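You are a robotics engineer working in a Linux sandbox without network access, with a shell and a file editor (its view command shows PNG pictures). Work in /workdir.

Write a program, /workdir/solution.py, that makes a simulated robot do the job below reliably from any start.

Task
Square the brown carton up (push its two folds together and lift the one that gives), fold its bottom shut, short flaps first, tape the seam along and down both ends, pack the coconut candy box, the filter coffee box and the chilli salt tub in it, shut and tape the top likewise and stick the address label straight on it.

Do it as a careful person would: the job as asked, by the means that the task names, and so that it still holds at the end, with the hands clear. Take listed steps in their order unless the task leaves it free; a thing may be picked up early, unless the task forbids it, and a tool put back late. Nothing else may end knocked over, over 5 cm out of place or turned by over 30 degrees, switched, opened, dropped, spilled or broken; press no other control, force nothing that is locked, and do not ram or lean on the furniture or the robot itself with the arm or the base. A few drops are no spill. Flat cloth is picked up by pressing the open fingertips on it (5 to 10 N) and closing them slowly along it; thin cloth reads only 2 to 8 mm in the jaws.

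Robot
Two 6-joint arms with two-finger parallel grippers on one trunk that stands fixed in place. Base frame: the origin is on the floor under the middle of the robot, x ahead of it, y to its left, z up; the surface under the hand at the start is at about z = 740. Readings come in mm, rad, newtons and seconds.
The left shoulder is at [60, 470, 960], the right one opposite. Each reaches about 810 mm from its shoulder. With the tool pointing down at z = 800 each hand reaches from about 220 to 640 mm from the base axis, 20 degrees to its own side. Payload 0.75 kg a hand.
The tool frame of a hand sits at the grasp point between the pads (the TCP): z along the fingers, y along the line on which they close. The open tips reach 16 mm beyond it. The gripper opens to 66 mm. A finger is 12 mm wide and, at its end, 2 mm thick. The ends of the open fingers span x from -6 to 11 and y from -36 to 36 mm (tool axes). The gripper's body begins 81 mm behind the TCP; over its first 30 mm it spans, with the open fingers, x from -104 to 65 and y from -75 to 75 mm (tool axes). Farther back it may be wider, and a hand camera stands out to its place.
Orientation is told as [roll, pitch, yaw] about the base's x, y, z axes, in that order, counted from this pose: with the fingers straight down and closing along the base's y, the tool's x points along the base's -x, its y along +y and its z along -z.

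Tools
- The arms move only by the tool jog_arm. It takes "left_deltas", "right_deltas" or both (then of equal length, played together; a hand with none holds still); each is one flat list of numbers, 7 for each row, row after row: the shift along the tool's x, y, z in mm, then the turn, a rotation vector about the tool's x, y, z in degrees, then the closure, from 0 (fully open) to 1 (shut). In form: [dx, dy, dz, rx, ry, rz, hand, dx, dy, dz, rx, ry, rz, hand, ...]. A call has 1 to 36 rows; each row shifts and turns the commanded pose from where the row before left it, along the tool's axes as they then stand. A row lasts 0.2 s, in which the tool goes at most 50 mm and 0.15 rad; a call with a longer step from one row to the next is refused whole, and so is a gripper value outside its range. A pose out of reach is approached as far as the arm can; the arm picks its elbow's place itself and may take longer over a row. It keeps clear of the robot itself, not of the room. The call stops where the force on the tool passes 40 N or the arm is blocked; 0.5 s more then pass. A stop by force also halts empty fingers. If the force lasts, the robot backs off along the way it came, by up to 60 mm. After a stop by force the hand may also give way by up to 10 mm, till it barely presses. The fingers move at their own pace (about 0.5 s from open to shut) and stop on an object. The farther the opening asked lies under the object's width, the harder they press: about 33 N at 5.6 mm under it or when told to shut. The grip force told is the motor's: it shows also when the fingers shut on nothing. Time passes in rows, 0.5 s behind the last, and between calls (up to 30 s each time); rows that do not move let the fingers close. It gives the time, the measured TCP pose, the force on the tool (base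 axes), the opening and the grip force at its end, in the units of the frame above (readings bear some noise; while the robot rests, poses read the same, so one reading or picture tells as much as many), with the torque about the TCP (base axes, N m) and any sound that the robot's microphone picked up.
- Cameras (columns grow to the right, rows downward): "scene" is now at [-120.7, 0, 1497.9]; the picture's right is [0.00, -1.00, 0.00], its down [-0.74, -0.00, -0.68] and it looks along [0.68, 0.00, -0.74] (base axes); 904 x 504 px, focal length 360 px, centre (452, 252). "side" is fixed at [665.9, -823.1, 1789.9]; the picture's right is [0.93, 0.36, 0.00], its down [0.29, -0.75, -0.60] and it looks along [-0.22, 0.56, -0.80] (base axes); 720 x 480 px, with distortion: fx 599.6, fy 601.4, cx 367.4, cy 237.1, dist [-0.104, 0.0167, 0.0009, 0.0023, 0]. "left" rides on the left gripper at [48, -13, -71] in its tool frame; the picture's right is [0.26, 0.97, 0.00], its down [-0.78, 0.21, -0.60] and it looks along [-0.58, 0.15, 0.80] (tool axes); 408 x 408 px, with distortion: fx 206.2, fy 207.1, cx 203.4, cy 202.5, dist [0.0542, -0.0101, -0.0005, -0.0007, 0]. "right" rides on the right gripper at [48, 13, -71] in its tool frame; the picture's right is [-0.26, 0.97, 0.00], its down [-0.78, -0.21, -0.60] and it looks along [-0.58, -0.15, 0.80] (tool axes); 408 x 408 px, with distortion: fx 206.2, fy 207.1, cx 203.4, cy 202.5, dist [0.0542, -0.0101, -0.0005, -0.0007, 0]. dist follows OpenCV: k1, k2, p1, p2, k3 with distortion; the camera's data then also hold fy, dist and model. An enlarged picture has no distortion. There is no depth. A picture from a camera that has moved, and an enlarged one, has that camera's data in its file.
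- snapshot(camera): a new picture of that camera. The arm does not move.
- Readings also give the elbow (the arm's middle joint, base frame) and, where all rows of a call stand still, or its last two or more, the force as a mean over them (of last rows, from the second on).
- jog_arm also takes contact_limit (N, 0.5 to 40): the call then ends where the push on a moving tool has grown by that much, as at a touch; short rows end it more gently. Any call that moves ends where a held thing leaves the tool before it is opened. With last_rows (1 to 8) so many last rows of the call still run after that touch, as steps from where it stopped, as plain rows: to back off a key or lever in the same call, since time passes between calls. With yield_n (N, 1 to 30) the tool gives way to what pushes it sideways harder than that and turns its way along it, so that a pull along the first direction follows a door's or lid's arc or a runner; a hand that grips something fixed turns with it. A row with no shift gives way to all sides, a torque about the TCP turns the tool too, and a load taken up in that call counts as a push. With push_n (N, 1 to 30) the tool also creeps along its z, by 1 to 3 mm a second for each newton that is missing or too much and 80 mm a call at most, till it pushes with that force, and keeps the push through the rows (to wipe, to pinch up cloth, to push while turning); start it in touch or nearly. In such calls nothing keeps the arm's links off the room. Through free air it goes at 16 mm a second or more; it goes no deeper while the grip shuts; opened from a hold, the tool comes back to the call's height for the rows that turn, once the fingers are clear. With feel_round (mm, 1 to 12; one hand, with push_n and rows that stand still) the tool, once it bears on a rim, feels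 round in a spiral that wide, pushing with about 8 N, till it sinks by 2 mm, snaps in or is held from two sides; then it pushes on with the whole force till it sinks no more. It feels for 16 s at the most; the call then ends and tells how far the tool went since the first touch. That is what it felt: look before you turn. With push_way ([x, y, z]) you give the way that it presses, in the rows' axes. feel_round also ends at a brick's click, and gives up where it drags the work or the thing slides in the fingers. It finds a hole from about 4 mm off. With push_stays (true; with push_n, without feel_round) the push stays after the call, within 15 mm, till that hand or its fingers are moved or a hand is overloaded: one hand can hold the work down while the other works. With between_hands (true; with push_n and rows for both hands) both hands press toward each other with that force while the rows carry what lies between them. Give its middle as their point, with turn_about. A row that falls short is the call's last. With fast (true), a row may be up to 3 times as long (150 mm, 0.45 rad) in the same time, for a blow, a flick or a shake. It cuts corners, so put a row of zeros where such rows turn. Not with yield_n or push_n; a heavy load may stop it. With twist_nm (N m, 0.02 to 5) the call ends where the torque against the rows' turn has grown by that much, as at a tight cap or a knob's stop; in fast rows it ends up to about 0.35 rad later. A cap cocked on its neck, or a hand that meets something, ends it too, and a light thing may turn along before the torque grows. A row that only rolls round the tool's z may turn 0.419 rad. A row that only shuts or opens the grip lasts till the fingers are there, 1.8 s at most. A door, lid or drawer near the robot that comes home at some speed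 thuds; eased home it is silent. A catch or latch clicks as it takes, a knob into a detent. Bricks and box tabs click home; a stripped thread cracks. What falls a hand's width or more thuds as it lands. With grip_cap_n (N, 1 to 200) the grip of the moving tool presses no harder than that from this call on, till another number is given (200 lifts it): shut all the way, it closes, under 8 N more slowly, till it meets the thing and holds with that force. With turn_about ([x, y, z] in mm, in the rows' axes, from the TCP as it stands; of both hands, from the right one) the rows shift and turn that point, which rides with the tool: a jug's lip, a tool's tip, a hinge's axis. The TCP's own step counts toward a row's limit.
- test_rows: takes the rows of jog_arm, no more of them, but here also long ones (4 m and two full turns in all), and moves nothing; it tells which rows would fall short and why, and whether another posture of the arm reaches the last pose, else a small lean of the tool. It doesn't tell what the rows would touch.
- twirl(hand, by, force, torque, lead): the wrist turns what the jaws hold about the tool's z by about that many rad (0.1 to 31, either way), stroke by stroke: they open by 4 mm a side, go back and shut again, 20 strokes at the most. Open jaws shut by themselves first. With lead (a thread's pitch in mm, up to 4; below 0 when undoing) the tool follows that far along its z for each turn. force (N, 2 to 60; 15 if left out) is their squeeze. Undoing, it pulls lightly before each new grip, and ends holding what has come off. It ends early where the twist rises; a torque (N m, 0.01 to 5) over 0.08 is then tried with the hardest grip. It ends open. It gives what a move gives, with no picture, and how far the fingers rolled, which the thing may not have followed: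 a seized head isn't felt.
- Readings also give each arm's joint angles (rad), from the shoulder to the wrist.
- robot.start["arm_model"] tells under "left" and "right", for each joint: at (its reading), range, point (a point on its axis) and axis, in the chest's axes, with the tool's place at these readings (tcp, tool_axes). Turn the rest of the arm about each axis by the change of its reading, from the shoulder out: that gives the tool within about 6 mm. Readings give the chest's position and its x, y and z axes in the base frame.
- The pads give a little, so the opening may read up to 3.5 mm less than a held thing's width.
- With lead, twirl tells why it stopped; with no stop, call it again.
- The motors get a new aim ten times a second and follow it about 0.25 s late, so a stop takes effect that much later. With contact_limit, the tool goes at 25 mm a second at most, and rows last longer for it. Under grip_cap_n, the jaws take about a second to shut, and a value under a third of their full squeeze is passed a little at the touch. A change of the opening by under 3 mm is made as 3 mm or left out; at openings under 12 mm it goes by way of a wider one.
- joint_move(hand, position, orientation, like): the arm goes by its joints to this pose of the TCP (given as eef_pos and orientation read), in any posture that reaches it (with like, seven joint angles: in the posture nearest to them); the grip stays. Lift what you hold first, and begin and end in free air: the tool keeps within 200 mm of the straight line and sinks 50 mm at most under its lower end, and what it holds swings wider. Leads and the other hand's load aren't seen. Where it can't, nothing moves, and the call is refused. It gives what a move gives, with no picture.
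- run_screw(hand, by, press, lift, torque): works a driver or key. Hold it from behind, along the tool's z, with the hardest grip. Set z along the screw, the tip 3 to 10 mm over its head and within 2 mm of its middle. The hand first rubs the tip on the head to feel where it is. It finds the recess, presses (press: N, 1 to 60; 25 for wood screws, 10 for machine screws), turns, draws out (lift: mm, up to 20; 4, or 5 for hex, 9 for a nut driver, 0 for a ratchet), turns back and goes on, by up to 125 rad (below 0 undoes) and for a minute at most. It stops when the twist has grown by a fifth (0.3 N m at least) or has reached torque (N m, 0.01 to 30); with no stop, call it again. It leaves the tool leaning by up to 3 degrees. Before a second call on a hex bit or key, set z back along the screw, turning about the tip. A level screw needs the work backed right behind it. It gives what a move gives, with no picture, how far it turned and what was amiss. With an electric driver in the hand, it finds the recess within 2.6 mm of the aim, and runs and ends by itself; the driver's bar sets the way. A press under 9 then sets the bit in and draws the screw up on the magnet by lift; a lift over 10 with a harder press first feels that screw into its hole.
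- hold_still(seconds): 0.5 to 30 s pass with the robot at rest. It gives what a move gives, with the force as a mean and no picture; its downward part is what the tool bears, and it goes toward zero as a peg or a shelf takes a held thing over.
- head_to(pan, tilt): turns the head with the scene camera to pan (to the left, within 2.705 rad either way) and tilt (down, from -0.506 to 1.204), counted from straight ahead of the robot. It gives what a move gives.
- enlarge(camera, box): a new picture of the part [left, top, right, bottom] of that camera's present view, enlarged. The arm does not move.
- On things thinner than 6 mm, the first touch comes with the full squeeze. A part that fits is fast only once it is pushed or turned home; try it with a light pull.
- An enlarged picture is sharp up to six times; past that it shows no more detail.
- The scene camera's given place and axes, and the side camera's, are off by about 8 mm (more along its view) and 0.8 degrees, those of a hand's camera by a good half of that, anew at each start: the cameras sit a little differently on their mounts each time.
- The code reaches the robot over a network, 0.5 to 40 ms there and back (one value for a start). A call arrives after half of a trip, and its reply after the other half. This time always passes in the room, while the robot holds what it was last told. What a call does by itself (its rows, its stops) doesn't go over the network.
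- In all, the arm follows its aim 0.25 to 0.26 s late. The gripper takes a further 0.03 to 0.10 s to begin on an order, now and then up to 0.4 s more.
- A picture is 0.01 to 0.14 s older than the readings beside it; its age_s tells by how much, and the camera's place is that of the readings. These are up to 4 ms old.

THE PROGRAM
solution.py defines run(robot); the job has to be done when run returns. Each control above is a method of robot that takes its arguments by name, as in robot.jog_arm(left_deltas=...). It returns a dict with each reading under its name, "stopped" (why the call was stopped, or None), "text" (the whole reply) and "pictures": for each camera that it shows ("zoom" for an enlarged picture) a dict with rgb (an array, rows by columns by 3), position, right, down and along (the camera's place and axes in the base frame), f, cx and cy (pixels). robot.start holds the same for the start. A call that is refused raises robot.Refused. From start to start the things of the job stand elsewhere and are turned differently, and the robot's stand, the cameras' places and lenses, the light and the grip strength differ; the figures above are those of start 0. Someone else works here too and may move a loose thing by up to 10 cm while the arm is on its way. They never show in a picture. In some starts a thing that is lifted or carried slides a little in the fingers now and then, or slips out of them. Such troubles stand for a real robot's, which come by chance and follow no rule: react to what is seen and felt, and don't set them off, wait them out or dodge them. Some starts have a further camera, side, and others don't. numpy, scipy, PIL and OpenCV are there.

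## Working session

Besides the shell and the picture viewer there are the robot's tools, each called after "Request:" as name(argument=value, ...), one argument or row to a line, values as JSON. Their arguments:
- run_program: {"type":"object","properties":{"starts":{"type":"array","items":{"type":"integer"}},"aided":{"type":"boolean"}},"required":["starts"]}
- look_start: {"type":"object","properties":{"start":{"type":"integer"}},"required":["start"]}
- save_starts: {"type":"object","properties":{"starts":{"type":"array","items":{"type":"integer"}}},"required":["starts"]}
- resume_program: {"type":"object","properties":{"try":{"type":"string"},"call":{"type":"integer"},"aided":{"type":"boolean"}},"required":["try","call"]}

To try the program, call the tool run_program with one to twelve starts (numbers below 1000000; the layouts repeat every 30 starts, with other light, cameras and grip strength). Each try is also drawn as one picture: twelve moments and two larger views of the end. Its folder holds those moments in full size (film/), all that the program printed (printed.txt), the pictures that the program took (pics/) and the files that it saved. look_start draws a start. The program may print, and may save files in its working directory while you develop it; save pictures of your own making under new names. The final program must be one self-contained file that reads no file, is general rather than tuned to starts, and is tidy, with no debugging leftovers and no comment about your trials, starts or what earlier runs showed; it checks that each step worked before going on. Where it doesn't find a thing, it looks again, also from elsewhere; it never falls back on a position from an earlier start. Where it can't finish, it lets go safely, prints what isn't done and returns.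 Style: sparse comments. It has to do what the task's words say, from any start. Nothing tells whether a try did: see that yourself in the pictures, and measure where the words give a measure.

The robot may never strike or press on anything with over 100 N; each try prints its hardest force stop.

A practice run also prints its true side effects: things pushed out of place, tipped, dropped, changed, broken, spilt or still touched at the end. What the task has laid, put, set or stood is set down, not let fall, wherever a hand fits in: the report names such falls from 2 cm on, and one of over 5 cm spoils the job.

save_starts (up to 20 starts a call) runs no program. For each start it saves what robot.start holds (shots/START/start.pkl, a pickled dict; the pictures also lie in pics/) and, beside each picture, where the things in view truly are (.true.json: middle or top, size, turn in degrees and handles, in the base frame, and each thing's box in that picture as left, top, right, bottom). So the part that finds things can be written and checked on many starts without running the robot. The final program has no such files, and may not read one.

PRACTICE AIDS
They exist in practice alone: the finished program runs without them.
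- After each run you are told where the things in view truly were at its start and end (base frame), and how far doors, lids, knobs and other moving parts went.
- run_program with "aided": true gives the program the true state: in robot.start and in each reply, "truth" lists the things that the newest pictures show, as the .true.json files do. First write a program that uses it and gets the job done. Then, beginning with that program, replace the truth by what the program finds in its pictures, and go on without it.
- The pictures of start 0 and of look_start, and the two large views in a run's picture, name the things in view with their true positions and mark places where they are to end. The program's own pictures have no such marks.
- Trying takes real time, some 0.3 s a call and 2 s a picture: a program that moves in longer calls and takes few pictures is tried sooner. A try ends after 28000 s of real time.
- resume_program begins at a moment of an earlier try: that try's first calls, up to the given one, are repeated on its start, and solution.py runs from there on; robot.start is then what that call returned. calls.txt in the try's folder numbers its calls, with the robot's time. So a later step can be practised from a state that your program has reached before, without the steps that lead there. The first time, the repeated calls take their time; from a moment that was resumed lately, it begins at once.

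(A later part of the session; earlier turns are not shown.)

Request:
run_program(
  starts=[0,3,17,26],
  aided=true,
)

```text
start 0: the program ran to its end; ended at 352 s after 317 calls; force stops 1, the hardest at 42 N; side effects: none; picture: runs/068_start0/film.png
truly, at the start (base frame, mm): brown carton middle [382.0, -109.0, 742.0], turned -57.0 degrees; coconut candy box middle [323.0, 93.0, 757.0], turned 1.0 degrees; brown carton inside top [345.0, -133.0, 823.0], turned -57.0 degrees; filter coffee box middle [441.0, 300.0, 760.0], turned -16.0 degrees; chilli salt tub middle [332.0, 209.0, 763.0], turned -111.0 degrees; address label middle [472.0, 144.0, 815.0], turned -115.0 degrees; brown carton left wall middle [366.0, -84.0, 748.0], turned to 2.0 degrees (shut 90.0, open 0.0); brown carton left top flap middle [440.0, -37.0, 748.0], turned to 0.0 degrees (shut 90.0, open 0.0); brown carton left bottom flap middle [292.0, -131.0, 748.0], turned to 0.0 degrees (shut 90.0, open 0.0); brown carton front top flap middle [459.0, -60.0, 742.0], turned to 0.0 degrees (shut 90.0, open 0.0); brown carton front bottom flap middle [305.0, -158.0, 742.0], turned to 0.0 degrees (shut 90.0, open 0.0); brown carton back wall middle [468.0, -244.0, 751.0], turned to 178.0 degrees (shut 90.0, open 0.0); brown carton back top flap middle [545.0, -195.0, 751.0], turned to 0.0 degrees (shut 90.0, open 0.0); brown carton back bottom flap middle [391.0, -293.0, 751.0], turned to 0.0 degrees (shut 90.0, open 0.0); brown carton right wall middle [484.0, -269.0, 745.0], turned to 2.0 degrees (shut 90.0, open 0.0); brown carton right top flap middle [558.0, -222.0, 745.0], turned to -0.0 degrees (shut 90.0, open 0.0)
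truly, at the end (base frame, mm): brown carton middle [375.0, -67.0, 742.0], turned -89.0 degrees; coconut candy box middle [322.0, 93.0, 757.0], turned 2.0 degrees; brown carton inside top [331.0, -68.0, 823.0], turned -89.0 degrees; filter coffee box middle [441.0, 300.0, 760.0], turned -16.0 degrees; chilli salt tub middle [332.0, 209.0, 763.0], turned -111.0 degrees; address label middle [472.0, 144.0, 815.0], turned -115.0 degrees; red tape gun middle [424.0, -499.0, 769.0], turned 32.0 degrees; brown carton right top flap middle [467.0, -255.0, 745.0], turned to -0.0 degrees (shut 90.0, open 0.0); brown carton back top flap middle [470.0, -225.0, 751.0], turned to 0.0 degrees (shut 90.0, open 0.0); brown carton right wall middle [379.0, -257.0, 745.0], turned to 2.0 degrees (shut 90.0, open 0.0); brown carton back wall middle [379.0, -227.0, 751.0], turned to 178.0 degrees (shut 90.0, open 0.0); brown carton right bottom flap middle [292.0, -259.0, 745.0], turned to -0.0 degrees (shut 90.0, open 0.0); brown carton back bottom flap middle [287.0, -229.0, 751.0], turned to 0.0 degrees (shut 90.0, open 0.0); label feeder middle [496.0, 133.0, 777.0], turned -115.0 degrees; leaflet middle [728.0, -156.0, 873.0], turned -84.0 degrees; brown carton front top flap middle [467.0, -65.0, 742.0], turned to 0.0 degrees (shut 90.0, open 0.0)
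truly, parts that move: brown carton left wall turns from 90 (shut) to 0 (open) degrees: 2 at the start, 2 to 69.8 on the way, 2 at the end; brown carton left top flap turns from 90 (shut) to 0 (open) degrees: 0 at the start, 0 to 0 on the way, 0 at the end; brown carton left bottom flap turns from 90 (shut) to 0 (open) degrees: 0 at the start, 0 to 0 on the way, 0 at the end; brown carton front top flap turns from 90 (shut) to 0 (open) degrees: 0 at the start, 0 to 0 on the way, 0 at the end; brown carton front bottom flap turns from 90 (shut) to 0 (open) degrees: 0 at the start, 0 to 0 on the way, 0 at the end; brown carton back wall turns from 90 (shut) to 0 (open) degrees: 178 at the start, 110.3 to 178 on the way, 178 at the end; brown carton back top flap turns from 90 (shut) to 0 (open) degrees: 0 at the start, 0 to 0 on the way, 0 at the end; brown carton back bottom flap turns from 90 (shut) to 0 (open) degrees: 0 at the start, 0 to 0 on the way, 0 at the end
Trouble squaring the carton up: the folds did not give.
Trouble squaring the carton up: the folds did not give.
Trouble squaring the carton up: the carton fell flat again.
Trouble squaring the carton up: stopped in row 5 (right hand): the force on the tool passed its limit at 42 N (the readings are from after the stop); the commanded pose is now the measured one.
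Trouble squaring the carton up: the folds did not give.
Not done: squaring the carton up, standing it bottom up, folding the bottom shut, taping the bottom, turning the carton upright, packing the goods, folding the top shut, taping the top, sticking the label on.

start 3: the program ran to its end; ended at 112 s after 118 calls; force stops 0; side effects: none; picture: runs/068_start3/film.png
truly, at the start (base frame, mm): brown carton middle [445.0, -114.0, 742.0], turned -63.0 degrees; coconut candy box middle [481.0, 100.0, 757.0], turned 166.0 degrees; brown carton inside top [405.0, -134.0, 823.0], turned -63.0 degrees; filter coffee box middle [428.0, 319.0, 760.0], turned -73.0 degrees; chilli salt tub middle [354.0, 140.0, 763.0], turned -51.0 degrees; address label middle [552.0, 235.0, 815.0], turned -103.0 degrees; brown carton left bottom flap middle [354.0, -126.0, 748.0], turned to 0.0 degrees (shut 90.0, open 0.0); brown carton front bottom flap middle [364.0, -155.0, 742.0], turned to 0.0 degrees (shut 90.0, open 0.0); brown carton left wall middle [432.0, -87.0, 748.0], turned to 2.0 degrees (shut 90.0, open 0.0); brown carton back bottom flap middle [436.0, -298.0, 751.0], turned to 0.0 degrees (shut 90.0, open 0.0); brown carton left top flap middle [510.0, -48.0, 748.0], turned to 0.0 degrees (shut 90.0, open 0.0); label feeder middle [577.0, 229.0, 777.0], turned -103.0 degrees; brown carton front top flap middle [527.0, -73.0, 742.0], turned to 0.0 degrees (shut 90.0, open 0.0); brown carton back wall middle [517.0, -257.0, 751.0], turned to 178.0 degrees (shut 90.0, open 0.0); brown carton right bottom flap middle [453.0, -323.0, 745.0], turned to -0.0 degrees (shut 90.0, open 0.0); brown carton right wall middle [531.0, -284.0, 745.0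], turned to 2.0 degrees (shut 90.0, open 0.0)
truly, at the end (base frame, mm): brown carton middle [445.0, -114.0, 742.0], turned -63.0 degrees; coconut candy box middle [481.0, 100.0, 757.0], turned 166.0 degrees; brown carton inside top [405.0, -134.0, 823.0], turned -63.0 degrees; filter coffee box middle [428.0, 319.0, 760.0], turned -73.0 degrees; chilli salt tub middle [354.0, 140.0, 763.0], turned -51.0 degrees; address label middle [552.0, 235.0, 815.0], turned -103.0 degrees; red tape gun middle [529.0, -446.0, 769.0], turned 3.0 degrees; brown carton right bottom flap middle [453.0, -323.0, 745.0], turned to -0.0 degrees (shut 90.0, open 0.0); brown carton back bottom flap middle [436.0, -298.0, 751.0], turned to 0.0 degrees (shut 90.0, open 0.0); brown carton right wall middle [531.0, -284.0, 745.0], turned to 2.0 degrees (shut 90.0, open 0.0); brown carton back wall middle [517.0, -257.0, 751.0], turned to 178.0 degrees (shut 90.0, open 0.0); label feeder middle [577.0, 229.0, 777.0], turned -103.0 degrees; brown carton right top flap middle [609.0, -244.0, 745.0], turned to -0.0 degrees (shut 90.0, open 0.0); brown carton back top flap middle [599.0, -215.0, 751.0], turned to 0.0 degrees (shut 90.0, open 0.0); brown carton front bottom flap middle [364.0, -155.0, 742.0], turned to 0.0 degrees (shut 90.0, open 0.0); brown carton left bottom flap middle [354.0, -126.0, 748.0], turned to 0.0 degrees (shut 90.0, open 0.0)
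truly, parts that move: brown carton left bottom flap turns from 90 (shut) to 0 (open) degrees: 0 at the start, 0 to 0 on the way, 0 at the end; brown carton front bottom flap turns from 90 (shut) to 0 (open) degrees: 0 at the start, 0 to 0 on the way, 0 at the end; brown carton left wall turns from 90 (shut) to 0 (open) degrees: 2 at the start, 2 to 2 on the way, 2 at the end; brown carton back bottom flap turns from 90 (shut) to 0 (open) degrees: 0 at the start, 0 to 0 on the way, 0 at the end; brown carton left top flap turns from 90 (shut) to 0 (open) degrees: 0 at the start, 0 to 0 on the way, 0 at the end; brown carton front top flap turns from 90 (shut) to 0 (open) degrees: 0 at the start, 0 to 0 on the way, 0 at the end; brown carton back wall turns from 90 (shut) to 0 (open) degrees: 178 at the start, 178 to 178 on the way, 178 at the end; brown carton right bottom flap turns from 90 (shut) to 0 (open) degrees: -0 at the start, -0 to -0 on the way, -0 at the end
Trouble finding the things: the chilli salt tub is not seen.
Trouble finding the things: the chilli salt tub is not seen.
Not done: finding the things, squaring the carton up, standing it bottom up, folding the bottom shut, taping the bottom, turning the carton upright, packing the goods, folding the top shut, taping the top, sticking the label on.

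start 17: the program ran to its end; ended at 220 s after 215 calls; force stops 1, the hardest at 41 N; side effects: none; picture: runs/068_start17/film.png
truly, at the start (base frame, mm): brown carton middle [408.0, -176.0, 742.0], turned -78.0 degrees; coconut candy box middle [555.0, 61.0, 757.0], turned -11.0 degrees; brown carton inside top [365.0, -186.0, 823.0], turned -78.0 degrees; filter coffee box middle [400.0, 81.0, 760.0], turned 79.0 degrees; chilli salt tub middle [388.0, 233.0, 763.0], turned 100.0 degrees; address label middle [572.0, 192.0, 815.0], turned -102.0 degrees; brown carton left wall middle [402.0, -147.0, 748.0], turned to 2.0 degrees (shut 90.0, open 0.0); brown carton left bottom flap middle [316.0, -165.0, 748.0], turned to 0.0 degrees (shut 90.0, open 0.0); brown carton front bottom flap middle [319.0, -195.0, 742.0], turned to 0.0 degrees (shut 90.0, open 0.0); brown carton left top flap middle [488.0, -129.0, 748.0], turned to 0.0 degrees (shut 90.0, open 0.0); brown carton front top flap middle [498.0, -157.0, 742.0], turned to 0.0 degrees (shut 90.0, open 0.0); brown carton back wall middle [441.0, -333.0, 751.0], turned to 178.0 degrees (shut 90.0, open 0.0); brown carton back bottom flap middle [352.0, -352.0, 751.0], turned to 0.0 degrees (shut 90.0, open 0.0); brown carton back top flap middle [531.0, -314.0, 751.0], turned to 0.0 degrees (shut 90.0, open 0.0); label feeder middle [598.0, 187.0, 777.0], turned -102.0 degrees; red tape gun middle [533.0, -502.0, 769.0], turned 28.0 degrees
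truly, at the end (base frame, mm): brown carton middle [386.0, -93.0, 742.0], turned -91.0 degrees; coconut candy box middle [555.0, 61.0, 757.0], turned -11.0 degrees; brown carton inside top [341.0, -92.0, 823.0], turned -91.0 degrees; filter coffee box middle [398.0, 83.0, 760.0], turned 78.0 degrees; chilli salt tub middle [388.0, 233.0, 763.0], turned 100.0 degrees; address label middle [572.0, 192.0, 815.0], turned -102.0 degrees; brown carton left wall middle [386.0, -63.0, 748.0], turned to 2.0 degrees (shut 90.0, open 0.0); brown carton front top flap middle [477.0, -94.0, 742.0], turned to 0.0 degrees (shut 90.0, open 0.0); brown carton front bottom flap middle [294.0, -92.0, 742.0], turned to 0.0 degrees (shut 90.0, open 0.0); brown carton left top flap middle [473.0, -64.0, 748.0], turned to 0.1 degrees (shut 90.0, open 0.0); brown carton left bottom flap middle [299.0, -62.0, 748.0], turned to 0.1 degrees (shut 90.0, open 0.0); brown carton back wall middle [383.0, -253.0, 751.0], turned to 178.0 degrees (shut 90.0, open 0.0); brown carton back top flap middle [475.0, -254.0, 751.0], turned to 0.2 degrees (shut 90.0, open 0.0); brown carton back bottom flap middle [292.0, -252.0, 751.0], turned to 0.2 degrees (shut 90.0, open 0.0); red tape gun middle [533.0, -502.0, 769.0], turned 28.0 degrees; label feeder middle [598.0, 187.0, 777.0], turned -102.0 degrees
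truly, parts that move: brown carton left wall turns from 90 (shut) to 0 (open) degrees: 2 at the start, 2 to 68.8 on the way, 2 at the end; brown carton left bottom flap turns from 90 (shut) to 0 (open) degrees: 0 at the start, 0 to 0.1 on the way, 0.1 at the end; brown carton front bottom flap turns from 90 (shut) to 0 (open) degrees: 0 at the start, 0 to 0 on the way, 0 at the end; brown carton left top flap turns from 90 (shut) to 0 (open) degrees: 0 at the start, 0 to 0.1 on the way, 0.1 at the end; brown carton front top flap turns from 90 (shut) to 0 (open) degrees: 0 at the start, 0 to 0 on the way, 0 at the end; brown carton back wall turns from 90 (shut) to 0 (open) degrees: 178 at the start, 111.2 to 178 on the way, 178 at the end; brown carton back bottom flap turns from 90 (shut) to 0 (open) degrees: 0 at the start, 0 to 0.2 on the way, 0.2 at the end; brown carton back top flap turns from 90 (shut) to 0 (open) degrees: 0 at the start, 0 to 0.2 on the way, 0.2 at the end
Trouble squaring the carton up: the carton fell flat again.
Trouble squaring the carton up: stopped in row 5 (right hand): the force on the tool passed its limit at 41 N (the readings are from after the stop); the commanded pose is now the measured one.
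Trouble squaring the carton up: the carton fell flat again.
Trouble squaring the carton up: joint_move was refused: it found no way there; nothing moved.
While letting go: the left arm cannot reach [388 -121 748]
While letting go: the left arm cannot reach [388 -121 748]
While letting go: the left arm cannot reach [388 -121 748]
Trouble squaring the carton up: joint_move was refused: it found no way there; nothing moved.
While letting go: the left arm cannot reach [387 -122 748]
While letting go: the left arm cannot reach [387 -122 748]
While letting go: the left arm cannot reach [387 -122 748]
Not done: squaring the carton up, standing it bottom up, folding the bottom shut, taping the bottom, turning the carton upright, packing the goods, folding the top shut, taping the top, sticking the label on.

start 26: the program ran to its end; ended at 237 s after 278 calls; force stops 0; side effects: none; picture: runs/068_start26/film.png
truly, at the start (base frame, mm): coconut candy box middle [573.0, 41.0, 757.0], turned 162.0 degrees; brown carton inside top [405.0, -120.0, 823.0], turned -90.0 degrees; filter coffee box middle [383.0, 49.0, 760.0], turned -111.0 degrees; chilli salt tub middle [466.0, 280.0, 763.0], turned 131.0 degrees; address label middle [555.0, 160.0, 815.0], turned -90.0 degrees; brown carton back bottom flap middle [359.0, -280.0, 751.0], turned to 0.0 degrees (shut 90.0, open 0.0); brown carton front bottom flap middle [359.0, -120.0, 742.0], turned to 0.0 degrees (shut 90.0, open 0.0); brown carton left bottom flap middle [363.0, -90.0, 748.0], turned to 0.0 degrees (shut 90.0, open 0.0); brown carton back wall middle [450.0, -280.0, 751.0], turned to 178.0 degrees (shut 90.0, open 0.0); brown carton left wall middle [450.0, -90.0, 748.0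], turned to 2.0 degrees (shut 90.0, open 0.0); brown carton right bottom flap middle [363.0, -310.0, 745.0], turned to -0.0 degrees (shut 90.0, open 0.0); brown carton right wall middle [450.0, -310.0, 745.0], turned to 2.0 degrees (shut 90.0, open 0.0); brown carton back top flap middle [541.0, -280.0, 751.0], turned to 0.0 degrees (shut 90.0, open 0.0); brown carton front top flap middle [541.0, -120.0, 742.0], turned to 0.0 degrees (shut 90.0, open 0.0); brown carton left top flap middle [537.0, -90.0, 748.0], turned to 0.0 degrees (shut 90.0, open 0.0); brown carton right top flap middle [538.0, -310.0, 745.0], turned to -0.0 degrees (shut 90.0, open 0.0)
truly, at the end (base frame, mm): coconut candy box middle [573.0, 41.0, 757.0], turned 162.0 degrees; brown carton inside top [334.0, -139.0, 823.0], turned -90.0 degrees; filter coffee box middle [383.0, 50.0, 760.0], turned -111.0 degrees; chilli salt tub middle [466.0, 280.0, 763.0], turned 131.0 degrees; address label middle [555.0, 160.0, 815.0], turned -90.0 degrees; brown carton right top flap middle [466.0, -329.0, 745.0], turned to -0.0 degrees (shut 90.0, open 0.0); brown carton back top flap middle [470.0, -299.0, 751.0], turned to 0.0 degrees (shut 90.0, open 0.0); brown carton back wall middle [379.0, -299.0, 751.0], turned to 178.0 degrees (shut 90.0, open 0.0); brown carton right wall middle [379.0, -329.0, 745.0], turned to 2.0 degrees (shut 90.0, open 0.0); red tape gun middle [469.0, -536.0, 769.0], turned 10.0 degrees; brown carton right bottom flap middle [291.0, -329.0, 745.0], turned to -0.0 degrees (shut 90.0, open 0.0); brown carton back bottom flap middle [287.0, -299.0, 751.0], turned to 0.0 degrees (shut 90.0, open 0.0); label feeder middle [581.0, 160.0, 777.0], turned -90.0 degrees;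 brown carton front top flap middle [470.0, -139.0, 742.0], turned to 0.0 degrees (shut 90.0, open 0.0); brown carton left top flap middle [466.0, -109.0, 748.0], turned to 0.0 degrees (shut 90.0, open 0.0); brown carton left wall middle [378.0, -109.0, 748.0], turned to 2.0 degrees (shut 90.0, open 0.0)
truly, parts that move: brown carton back bottom flap turns from 90 (shut) to 0 (open) degrees: 0 at the start, 0 to 0 on the way, 0 at the end; brown carton front bottom flap turns from 90 (shut) to 0 (open) degrees: 0 at the start, 0 to 0 on the way, 0 at the end; brown carton left bottom flap turns from 90 (shut) to 0 (open) degrees: 0 at the start, 0 to 0 on the way, 0 at the end; brown carton back wall turns from 90 (shut) to 0 (open) degrees: 178 at the start, 178 to 178 on the way, 178 at the end; brown carton left wall turns from 90 (shut) to 0 (open) degrees: 2 at the start, 2 to 2 on the way, 2 at the end; brown carton right bottom flap turns from 90 (shut) to 0 (open) degrees: -0 at the start, -0 to -0 on the way, -0 at the end; brown carton right wall turns from 90 (shut) to 0 (open) degrees: 2 at the start, 2 to 2 on the way, 2 at the end; brown carton back top flap turns from 90 (shut) to 0 (open) degrees: 0 at the start, 0 to 0 on the way, 0 at the end
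Trouble squaring the carton up: the carton is not seen lying on the table.
Trouble squaring the carton up: the carton is not seen lying on the table.
Trouble squaring the carton up: the folds did not give.
Trouble squaring the carton up: the carton is not seen lying on the table.
Trouble squaring the carton up: the carton is not seen lying on the table.
Not done: squaring the carton up, standing it bottom up, folding the bottom shut, taping the bottom, turning the carton upright, packing the goods, folding the top shut, taping the top, sticking the label on.
```

```bash
cd /workdir; ls; wc -l src/*.py dev/*.py; cat mk3.sh; ls runs | tail -20
```

```text
dev
fitk.py
fitlag.py
fitlag2.py
lay.py
mk.sh
mk2.sh
mk3.sh
mont.py
pics
runs
shots
solution.py
src
st.py
stages.txt
stages2.txt
start0
t1.py
t10.py
t11.py
t12.py
t13.py
t2.py
t3.py
t4.py
t5.py
t6.py
t7.py
t8.py
t9.py
tab.py
v
   153 src/a_geom.py
   242 src/b_robot.py
   319 src/c_vision.py
   150 src/d_start.py
   228 src/e_erect.py
   118 src/f_close.py
   213 src/g_tape.py
   183 src/h_pack.py
   101 src/i_label.py
    45 src/z_run.py
   200 dev/bot.py
    20 dev/e1.py
    12 dev/e10.py
    31 dev/e11.py
    32 dev/e2.py
    24 dev/e3.py
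    14 dev/e4.py
    17 dev/e5.py
    21 dev/e6.py
    29 dev/e7.py
    11 dev/e8.py
    15 dev/e9.py
    23 dev/fake.py
    88 dev/kin.py
    11 dev/layouts.py
    11 dev/load.py
     2 dev/r.py
    22 dev/s1.py
    55 dev/s2.py
    57 dev/s3.py
   105 dev/s4.py
     4 dev/sub.py
   121 dev/tail.py
    12 dev/viz.py
    12 dev/x1.py
    22 dev/x2.py
    17 dev/x3.py
  2740 total
#!/bin/bash
# dev build: ./mk3.sh [extra files]
cat src/[a-z]_*.py dev/tail.py "$@" > solution.py
python3 -c "import solution"
052_start16
053_start16
054_start16
055_start16
056_start16
057_start16
058_start16
059_start16
060_start16
061_start16
062_start16
063_start16
064_start16
065_start16
066_start16
067_start16
068_start0
068_start17
068_start26
068_start3
```

```bash
cd /workdir; cat src/a_geom.py src/b_robot.py
```

```text
"""Erects a carton, tapes its bottom, packs three goods, tapes its top and labels it.

Lengths are in mm, forces in N, angles in degrees except for joints.
"""
import math
import re
from collections import namedtuple

import cv2
import numpy as np
from scipy.optimize import least_squares
from scipy.spatial.transform import Rotation


class Failed(Exception):
    """A step did not work."""


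# ---------------------------------------------------------------- geometry

X, Y, Z = np.eye(3)
ZERO = np.zeros(3)
DEG = math.pi / 180
DOWN = np.diag([-1., 1., -1.])


def vec(*a):
    return np.array(a, float)


def norm(v):
    return float(np.linalg.norm(v))


def unit(v):
    return v / norm(v)


def sin(a):
    return math.sin(a * DEG)


def cos(a):
    return math.cos(a * DEG)


def heading(v):
    return math.atan2(v[1], v[0]) / DEG


def wrap(a, period=360):
    return (a + period / 2) % period - period / 2


def rot(v):
    return cv2.Rodrigues(np.asarray(v, float).reshape(3, 1))[0]


def rotvec(R):
    return Rotation.from_matrix(R).as_rotvec()


def Rx(a):
    return rot(X * a * DEG)


def Ry(a):
    return rot(Y * a * DEG)


def Rz(a):
    return rot(Z * a * DEG)


def frame(z, x):
    z = unit(z)
    x = unit(x - z * (x @ z))
    return np.column_stack([x, np.cross(z, x), z])


def aimed(azimuth, dip):
    """Tool axes with the fingers pointing that way and closing on a level line."""
    return Rz(azimuth) @ Ry(dip - 90) @ DOWN


def cuboid(xs, ys, zs):
    return np.array([(x, y, z) for x in xs for y in ys for z in zs], float)


def cylinder(x, y, radius, zs):
    return np.array([(x + radius * cos(a), y + radius * sin(a), z) for a in range(0, 360, 15) for z in zs])


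# ---------------------------------------------------------------- arm model

SHOULDER = {'left': vec(60, 470, 960), 'right': vec(60, -470, 960)}
JOINT_SIGN = {'left': vec(-1, 1, 1, -1, 1, -1), 'right': np.ones(6)}
LOW = vec(-3.054, -1.815, .4, -3.054, -1.832, -3.054)
HIGH = vec(3.054, 1.221, 3.106, 3.054, 2.199, 3.054)
STIFFNESS = vec(80, 250, 220, 50, 60, 22)
UPPER, FOREARM, HAND = vec(59.55, 0, 300), 300, 200
PARKED = vec(0, -.1, 1.8)
TIP = vec(3, 0, 16)
OPEN = 66


def chain(side, q):
    """TCP, tool axes, elbow and wrist."""
    R = rot(Z * q[0]) @ rot(Y * q[1])
    elbow = SHOULDER[side] + R @ UPPER
    R = R @ rot(Y * q[2])
    wrist = elbow + R[:, 2] * FOREARM
    R = R @ rot(Z * q[3]) @ rot(Y * q[4]) @ rot(Z * q[5])
    return wrist + R[:, 2] * HAND, R, elbow, wrist


def postures(side, p, R):
    """Joints for both ways of bending the wrist; none if out of reach."""
    w = p - R[:, 2] * HAND - SHOULDER[side]
    upper, crook = norm(UPPER), math.atan2(UPPER[0], UPPER[2])
    c = (w @ w - upper ** 2 - FOREARM ** 2) / (2 * FOREARM * upper)
    if abs(c) > 1:
        return []
    bend = math.acos(c)
    q0, q2 = math.atan2(w[1], w[0]), bend + crook
    q1 = math.atan2(math.hypot(w[0], w[1]), w[2]) - math.atan2(FOREARM * math.sin(bend), upper + FOREARM * c) - crook
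    M = (rot(Z * q0) @ rot(Y * (q1 + q2))).T @ R
    q4 = math.acos(np.clip(M[2, 2], -1, 1))
    return [vec(q0, q1, q2, math.atan2(s * M[1, 2], s * M[0, 2]), s * q4, math.atan2(s * M[2, 1], -s * M[2, 0]))
            for s in (1, -1)]


def nearest_posture(side, p, R, q):
    options = [q + wrap(o - q, 2 * math.pi) for o in postures(side, p, R)]
    return min(options, key=lambda o: np.abs(o - q).sum(), default=None)


def torques(side, q, point, force):
    """Joint torques (N m) of a force that acts at a point of the tool."""
    p, R, elbow, wrist = chain(side, q)
    A = rot(Z * q[0])
    B = A @ rot(Y * (q[1] + q[2]))
    axes = np.array([Z, A[:, 1], A[:, 1], B[:, 2], (B @ rot(Z * q[3]))[:, 1], R[:, 2]])
    pivots = np.array([SHOULDER[side]] * 2 + [elbow] + [wrist] * 3)
    return np.cross(axes, p + R @ point - pivots) @ force / 1000


def lag(side, q, sense):
    """How far gravity and friction keep the soft joints from their aim."""
    wrist, hand = (torques(side, q, -Z * back, -Z) for back in (HAND, HAND / 2))
    upper = .6 * (chain(side, q)[2] - SHOULDER[side]) @ rot(Z * q[0])[:, 0] / 1000 + .5 * wrist[1] + hand[1]
    sag = vec(0, 21.4 * upper, 28.6 * (.3 * wrist[2] + hand[2]), 83.7 * hand[3], 39.3 * hand[4], 0)
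    return (sag - sense * vec(4.7, .8 + 14.3 * abs(upper), 8.3, 3.7, 2.3, 6.1)) / 1000


# ---------------------------------------------------------------- motion

class Way(namedtuple('Way', 'P R gap F', defaults=(None, None, None, ZERO))):
    """A waypoint: place of the working point, tool axes, opening and force to exert."""

    def moved(self, shift):
        return self._replace(P=self.P + shift)

    def pushing(self, force):
        return self._replace(F=force)

    def opened(self, gap):
        return self._replace(gap=gap)

    def after(self, last):
        return Way(*(old if new is None else new for new, old in zip(self, last)))

    def towards(self, end, rows):
        turn = rotvec(self.R.T @ end.R)
        return [Way(self.P + (end.P - self.P) * u, self.R @ rot(turn * u), end.gap, self.F + (end.F - self.F) * u)
                for u in np.arange(1, rows + 1) / rows]


class Arm:
    """One arm, in calibrated coordinates: `zero` is what its joint readings lack, `mount` what its base's place lacks."""

    def __init__(self, rig, side, reply):
        self.rig, self.side = rig, side
        self.outward = Y if side == 'left' else -Y
        self.zero, self.mount, self.sense = np.zeros(6), ZERO, np.zeros(6)
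        self.point, self.load = TIP, (ZERO, ZERO)
        self.goal = Way(gap=OPEN)
        self.read(reply)
        self.resync()

    def read(self, reply):
        self.motors = np.delete(vec(*reply[self.side + '_joint angles']), 2) * JOINT_SIGN[self.side]
        self.told = (vec(*reply[self.side + '_eef_pos']),
                     Rotation.from_euler('xyz', reply[self.side + '_orientation']).as_matrix() @ DOWN)
        self.gap = reply[self.side + '_grip_width']

    def way_at(self, q):
        p, R = chain(self.side, q)[:2]
        return Way(p + self.mount + R @ self.point, R, self.goal.gap)

    def tcp(self, way):
        return way.P - way.R @ self.point - self.mount, way.R

    @property
    def now(self):
        return self.way_at(self.motors + self.zero)

    def resync(self):
        self.sent, self.plan, self.goal = self.told, self.motors + self.zero, self.now

    def work_with(self, point):
        self.goal = self.goal.moved(self.goal.R @ (point - self.point))
        self.point = point

    def rows_to(self, start, end, step, turn):
        shift = max(norm(end.P - start.P), norm(end.P - start.P - (end.R - start.R) @ self.point))
        return max(1, math.ceil(max(shift / step, norm(rotvec(start.R.T @ end.R)) / turn, norm(end.F - start.F) / 4)))

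    def room(self, q, ways):
        """The least room (rad) that the joints keep on the way from q through the waypoints."""
        least, last = 1, self.way_at(q)
        for way in ways:
            way = way.after(last)
            for w in last.towards(way, self.rows_to(last, way, 20, .07)):
                following = nearest_posture(self.side, *self.tcp(w), q)
                if following is None:
                    return -9
                least = min(least, (following - LOW).min(), (HIGH - following).min(), .7 - np.abs(following - q).max())
                q = following
            last = way
        return least

    def best_posture(self, ways):
        options = [(self.room(q, ways), q) for q in postures(self.side, *self.tcp(ways[0]))]
        return max(options, key=lambda o: min(o[0], .3) + .02 * (o[1][4] > 0), default=(-9, None))

    def joints(self, way, q):
        q = nearest_posture(self.side, *self.tcp(way), q)
        if q is None or (q < LOW - .03).any() or (q > HIGH).any():
            raise Failed(f'the {self.side} arm cannot reach {way.P.round()}')
        return q

    def row(self, way):
        """The next jog row; its aim leads the waypoint by what the soft joints will yield."""
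        q = self.joints(way, self.plan)
        self.sense = np.clip(self.sense + (q - self.plan) / .01, -1, 1)
        self.plan, self.goal = q, way
        effort = torques(self.side, q, self.point, way.F) + torques(self.side, q, *self.load)
        p, R = chain(self.side, q - self.zero - lag(self.side, q, self.sense) + effort / STIFFNESS)[:2]
        p0, R0 = self.sent
        shift, turn = R0.T @ (p - p0), rotvec(R0.T @ R)
        shift, turn = shift / max(1, norm(shift) / 49.5), turn / max(1, norm(turn) / .148)
        self.sent = p0 + R0 @ shift, R0 @ rot(turn)
        return [float(v) for v in (*shift, *turn / DEG, 1 - way.gap / OPEN)]

    def look(self):
        """A picture of the hand's camera, placed by the calibrated joints."""
        sight = Sight(self.rig.call('enlarge', camera=self.side, box=[0, 0, 408, 408])['pictures']['zoom'], np.zeros(6))
        (p, R), now = self.told, self.now
        turn = now.R @ R.T
        sight.origin, sight.axes = now.P - now.R @ self.point + turn @ (sight.origin - p), sight.axes @ turn.T
        return sight

    def go(self, *ways, **options):
        self.rig.play({self: ways}, **options)

    def shift(self, by, **options):
        self.go(Way(self.goal.P + by), **options)

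    def grip(self, gap, **options):
        self.go(self.goal.opened(gap), hold=3, **options)

    def jump(self, q):
        p, R = chain(self.side, q - self.zero)[:2]
        reply = self.rig.call('joint_move', hand=self.side, position=p.tolist(),
                              orientation=Rotation.from_matrix(R @ DOWN).as_euler('xyz').tolist(),
                              like=np.insert((q - self.zero) * JOINT_SIGN[self.side], 2, 0).tolist())
        if reply['stopped']:
            self.resync()
            raise Failed(f'the {self.side} arm was stopped: {reply["stopped"]}')
        self.sense = np.clip(self.sense + (q - self.plan) / .01, -1, 1)
        self.sent, self.plan, self.goal = (p, R), q, self.way_at(q)

    @property
    def parked(self):
        return np.abs(self.plan[:3] - PARKED).max() < .05

    def withdraw(self):
        """Stop pressing, draw the empty hand back and up, and park it."""
        self.load = ZERO, ZERO
        self.work_with(TIP)
        here = self.now
        for back, up in ((30, 110), (60, 50), (80, 0), (0, 40)):
            way = here.moved(Z * up - here.R[:, 2] * back)
            if not self.parked and self.room(self.plan, [way]) > 0:
                self.go(here, way, step=20)
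                break
        self.park()

    def park(self):
        if not self.parked:
            self.jump(np.r_[PARKED, self.plan[3:]])

    def enter(self, ways):
        """Come from the parking place to the first waypoint, in a posture that can follow the others."""
        room, q = self.best_posture(ways)
        if room < 0:
            raise Failed(f'the {self.side} arm has no way through {[w.P.round().tolist() for w in ways]}')
        self.park()
        self.jump(np.r_[PARKED, q[3:]])
        self.jump(q)
        self.go(ways[0])


class Rig:
    """Both arms and the cameras."""

    def __init__(self, robot):
        self.robot = robot
        self.left, self.right = self.arms = [Arm(self, side, robot.start) for side in ('left', 'right')]
        self.camera_error = np.zeros(6)
        self.wide = self.table_colour = None

    def call(self, tool, **arguments):
        try:
            reply = getattr(self.robot, tool)(**arguments)
        except self.robot.Refused as refusal:
            raise Failed(f'{tool} was refused: {refusal}') from None
        if 'left_eef_pos' in reply:
            for arm in self.arms:
                arm.read(reply)
        return reply

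    def wait(self, seconds):
        self.call('hold_still', seconds=seconds)

    def play(self, paths, step=34, turn=.12, hold=0, **options):
        """Move the arms through equally many waypoints each, at most `step` and `turn` a row."""
        arms, rows = list(paths), []
        last, qs = [arm.goal for arm in arms], [arm.plan for arm in arms]
        for ends in zip(*paths.values()):
            ends = [way.after(old) for way, old in zip(ends, last)]
            count = max(arm.rows_to(old, way, step, turn) for arm, old, way in zip(arms, last, ends))
            for ways in zip(*[old.towards(way, count) for old, way in zip(last, ends)]):
                following = [arm.joints(way, q) for arm, way, q in zip(arms, ways, qs)]
                parts = 1 + int(np.abs(np.subtract(following, qs)).max() / .22)
                rows += zip(*[old.towards(way, parts) for old, way in zip(last, ways)])
                last, qs = ways, following
        rows += [rows[-1]] * hold
        for _ in range(4 + len(rows) // 36):
            reply = self.call('jog_arm', **options, **{
                arm.side + '_deltas': [v for ways in rows[:36] for v in arm.row(ways[i])] for i, arm in enumerate(arms)})
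            short = re.search(r'as far as the arm can: row (\d+)', reply['text'])
            stop = reply['stopped'] or (short and short.group(0))
            if not stop:
                rows = rows[36:]
                if not rows:
                    return
                continue
            for arm in arms:
                arm.resync()
            done = re.search(r'row (\d+)', stop)
            if not done or not (short or 'left the tool' in stop):
                break
            rows = rows[min(int(done.group(1)), len(rows) - 1):]
        raise Failed(stop)

    def both(self, *pairs, **options):
        self.play(dict(zip(self.arms, zip(*pairs))), **options)

    def enter(self, pairs):
        for arm, ways in zip(self.arms, zip(*pairs)):
            arm.enter(ways)

    def park(self):
        for arm in self.arms:
            arm.park()

    def withdraw(self):
        for arm in self.arms:
            arm.withdraw()

    def face(self, pan, tilt):
        self.call('head_to', pan=pan, tilt=tilt)
        self.wide = Sight(self.call('snapshot', camera='scene')['pictures']['scene'], self.camera_error)

    def look(self, P, height):
        """An enlarged scene picture about a place, `height` mm high there."""
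        wide = self.wide
        rows, columns = wide.rgb.shape[:2]
        half = vec(columns / rows, 1) * height * wide.scale(P) / 2
        u = wide.project(P)
        box = np.r_[np.maximum(u - half, 0), np.minimum(u + half, (columns, rows))]
        picture = self.call('enlarge', camera='scene', box=[int(v) for v in box])['pictures']['zoom']
        return Sight(picture, self.camera_error, self.table_colour)
```

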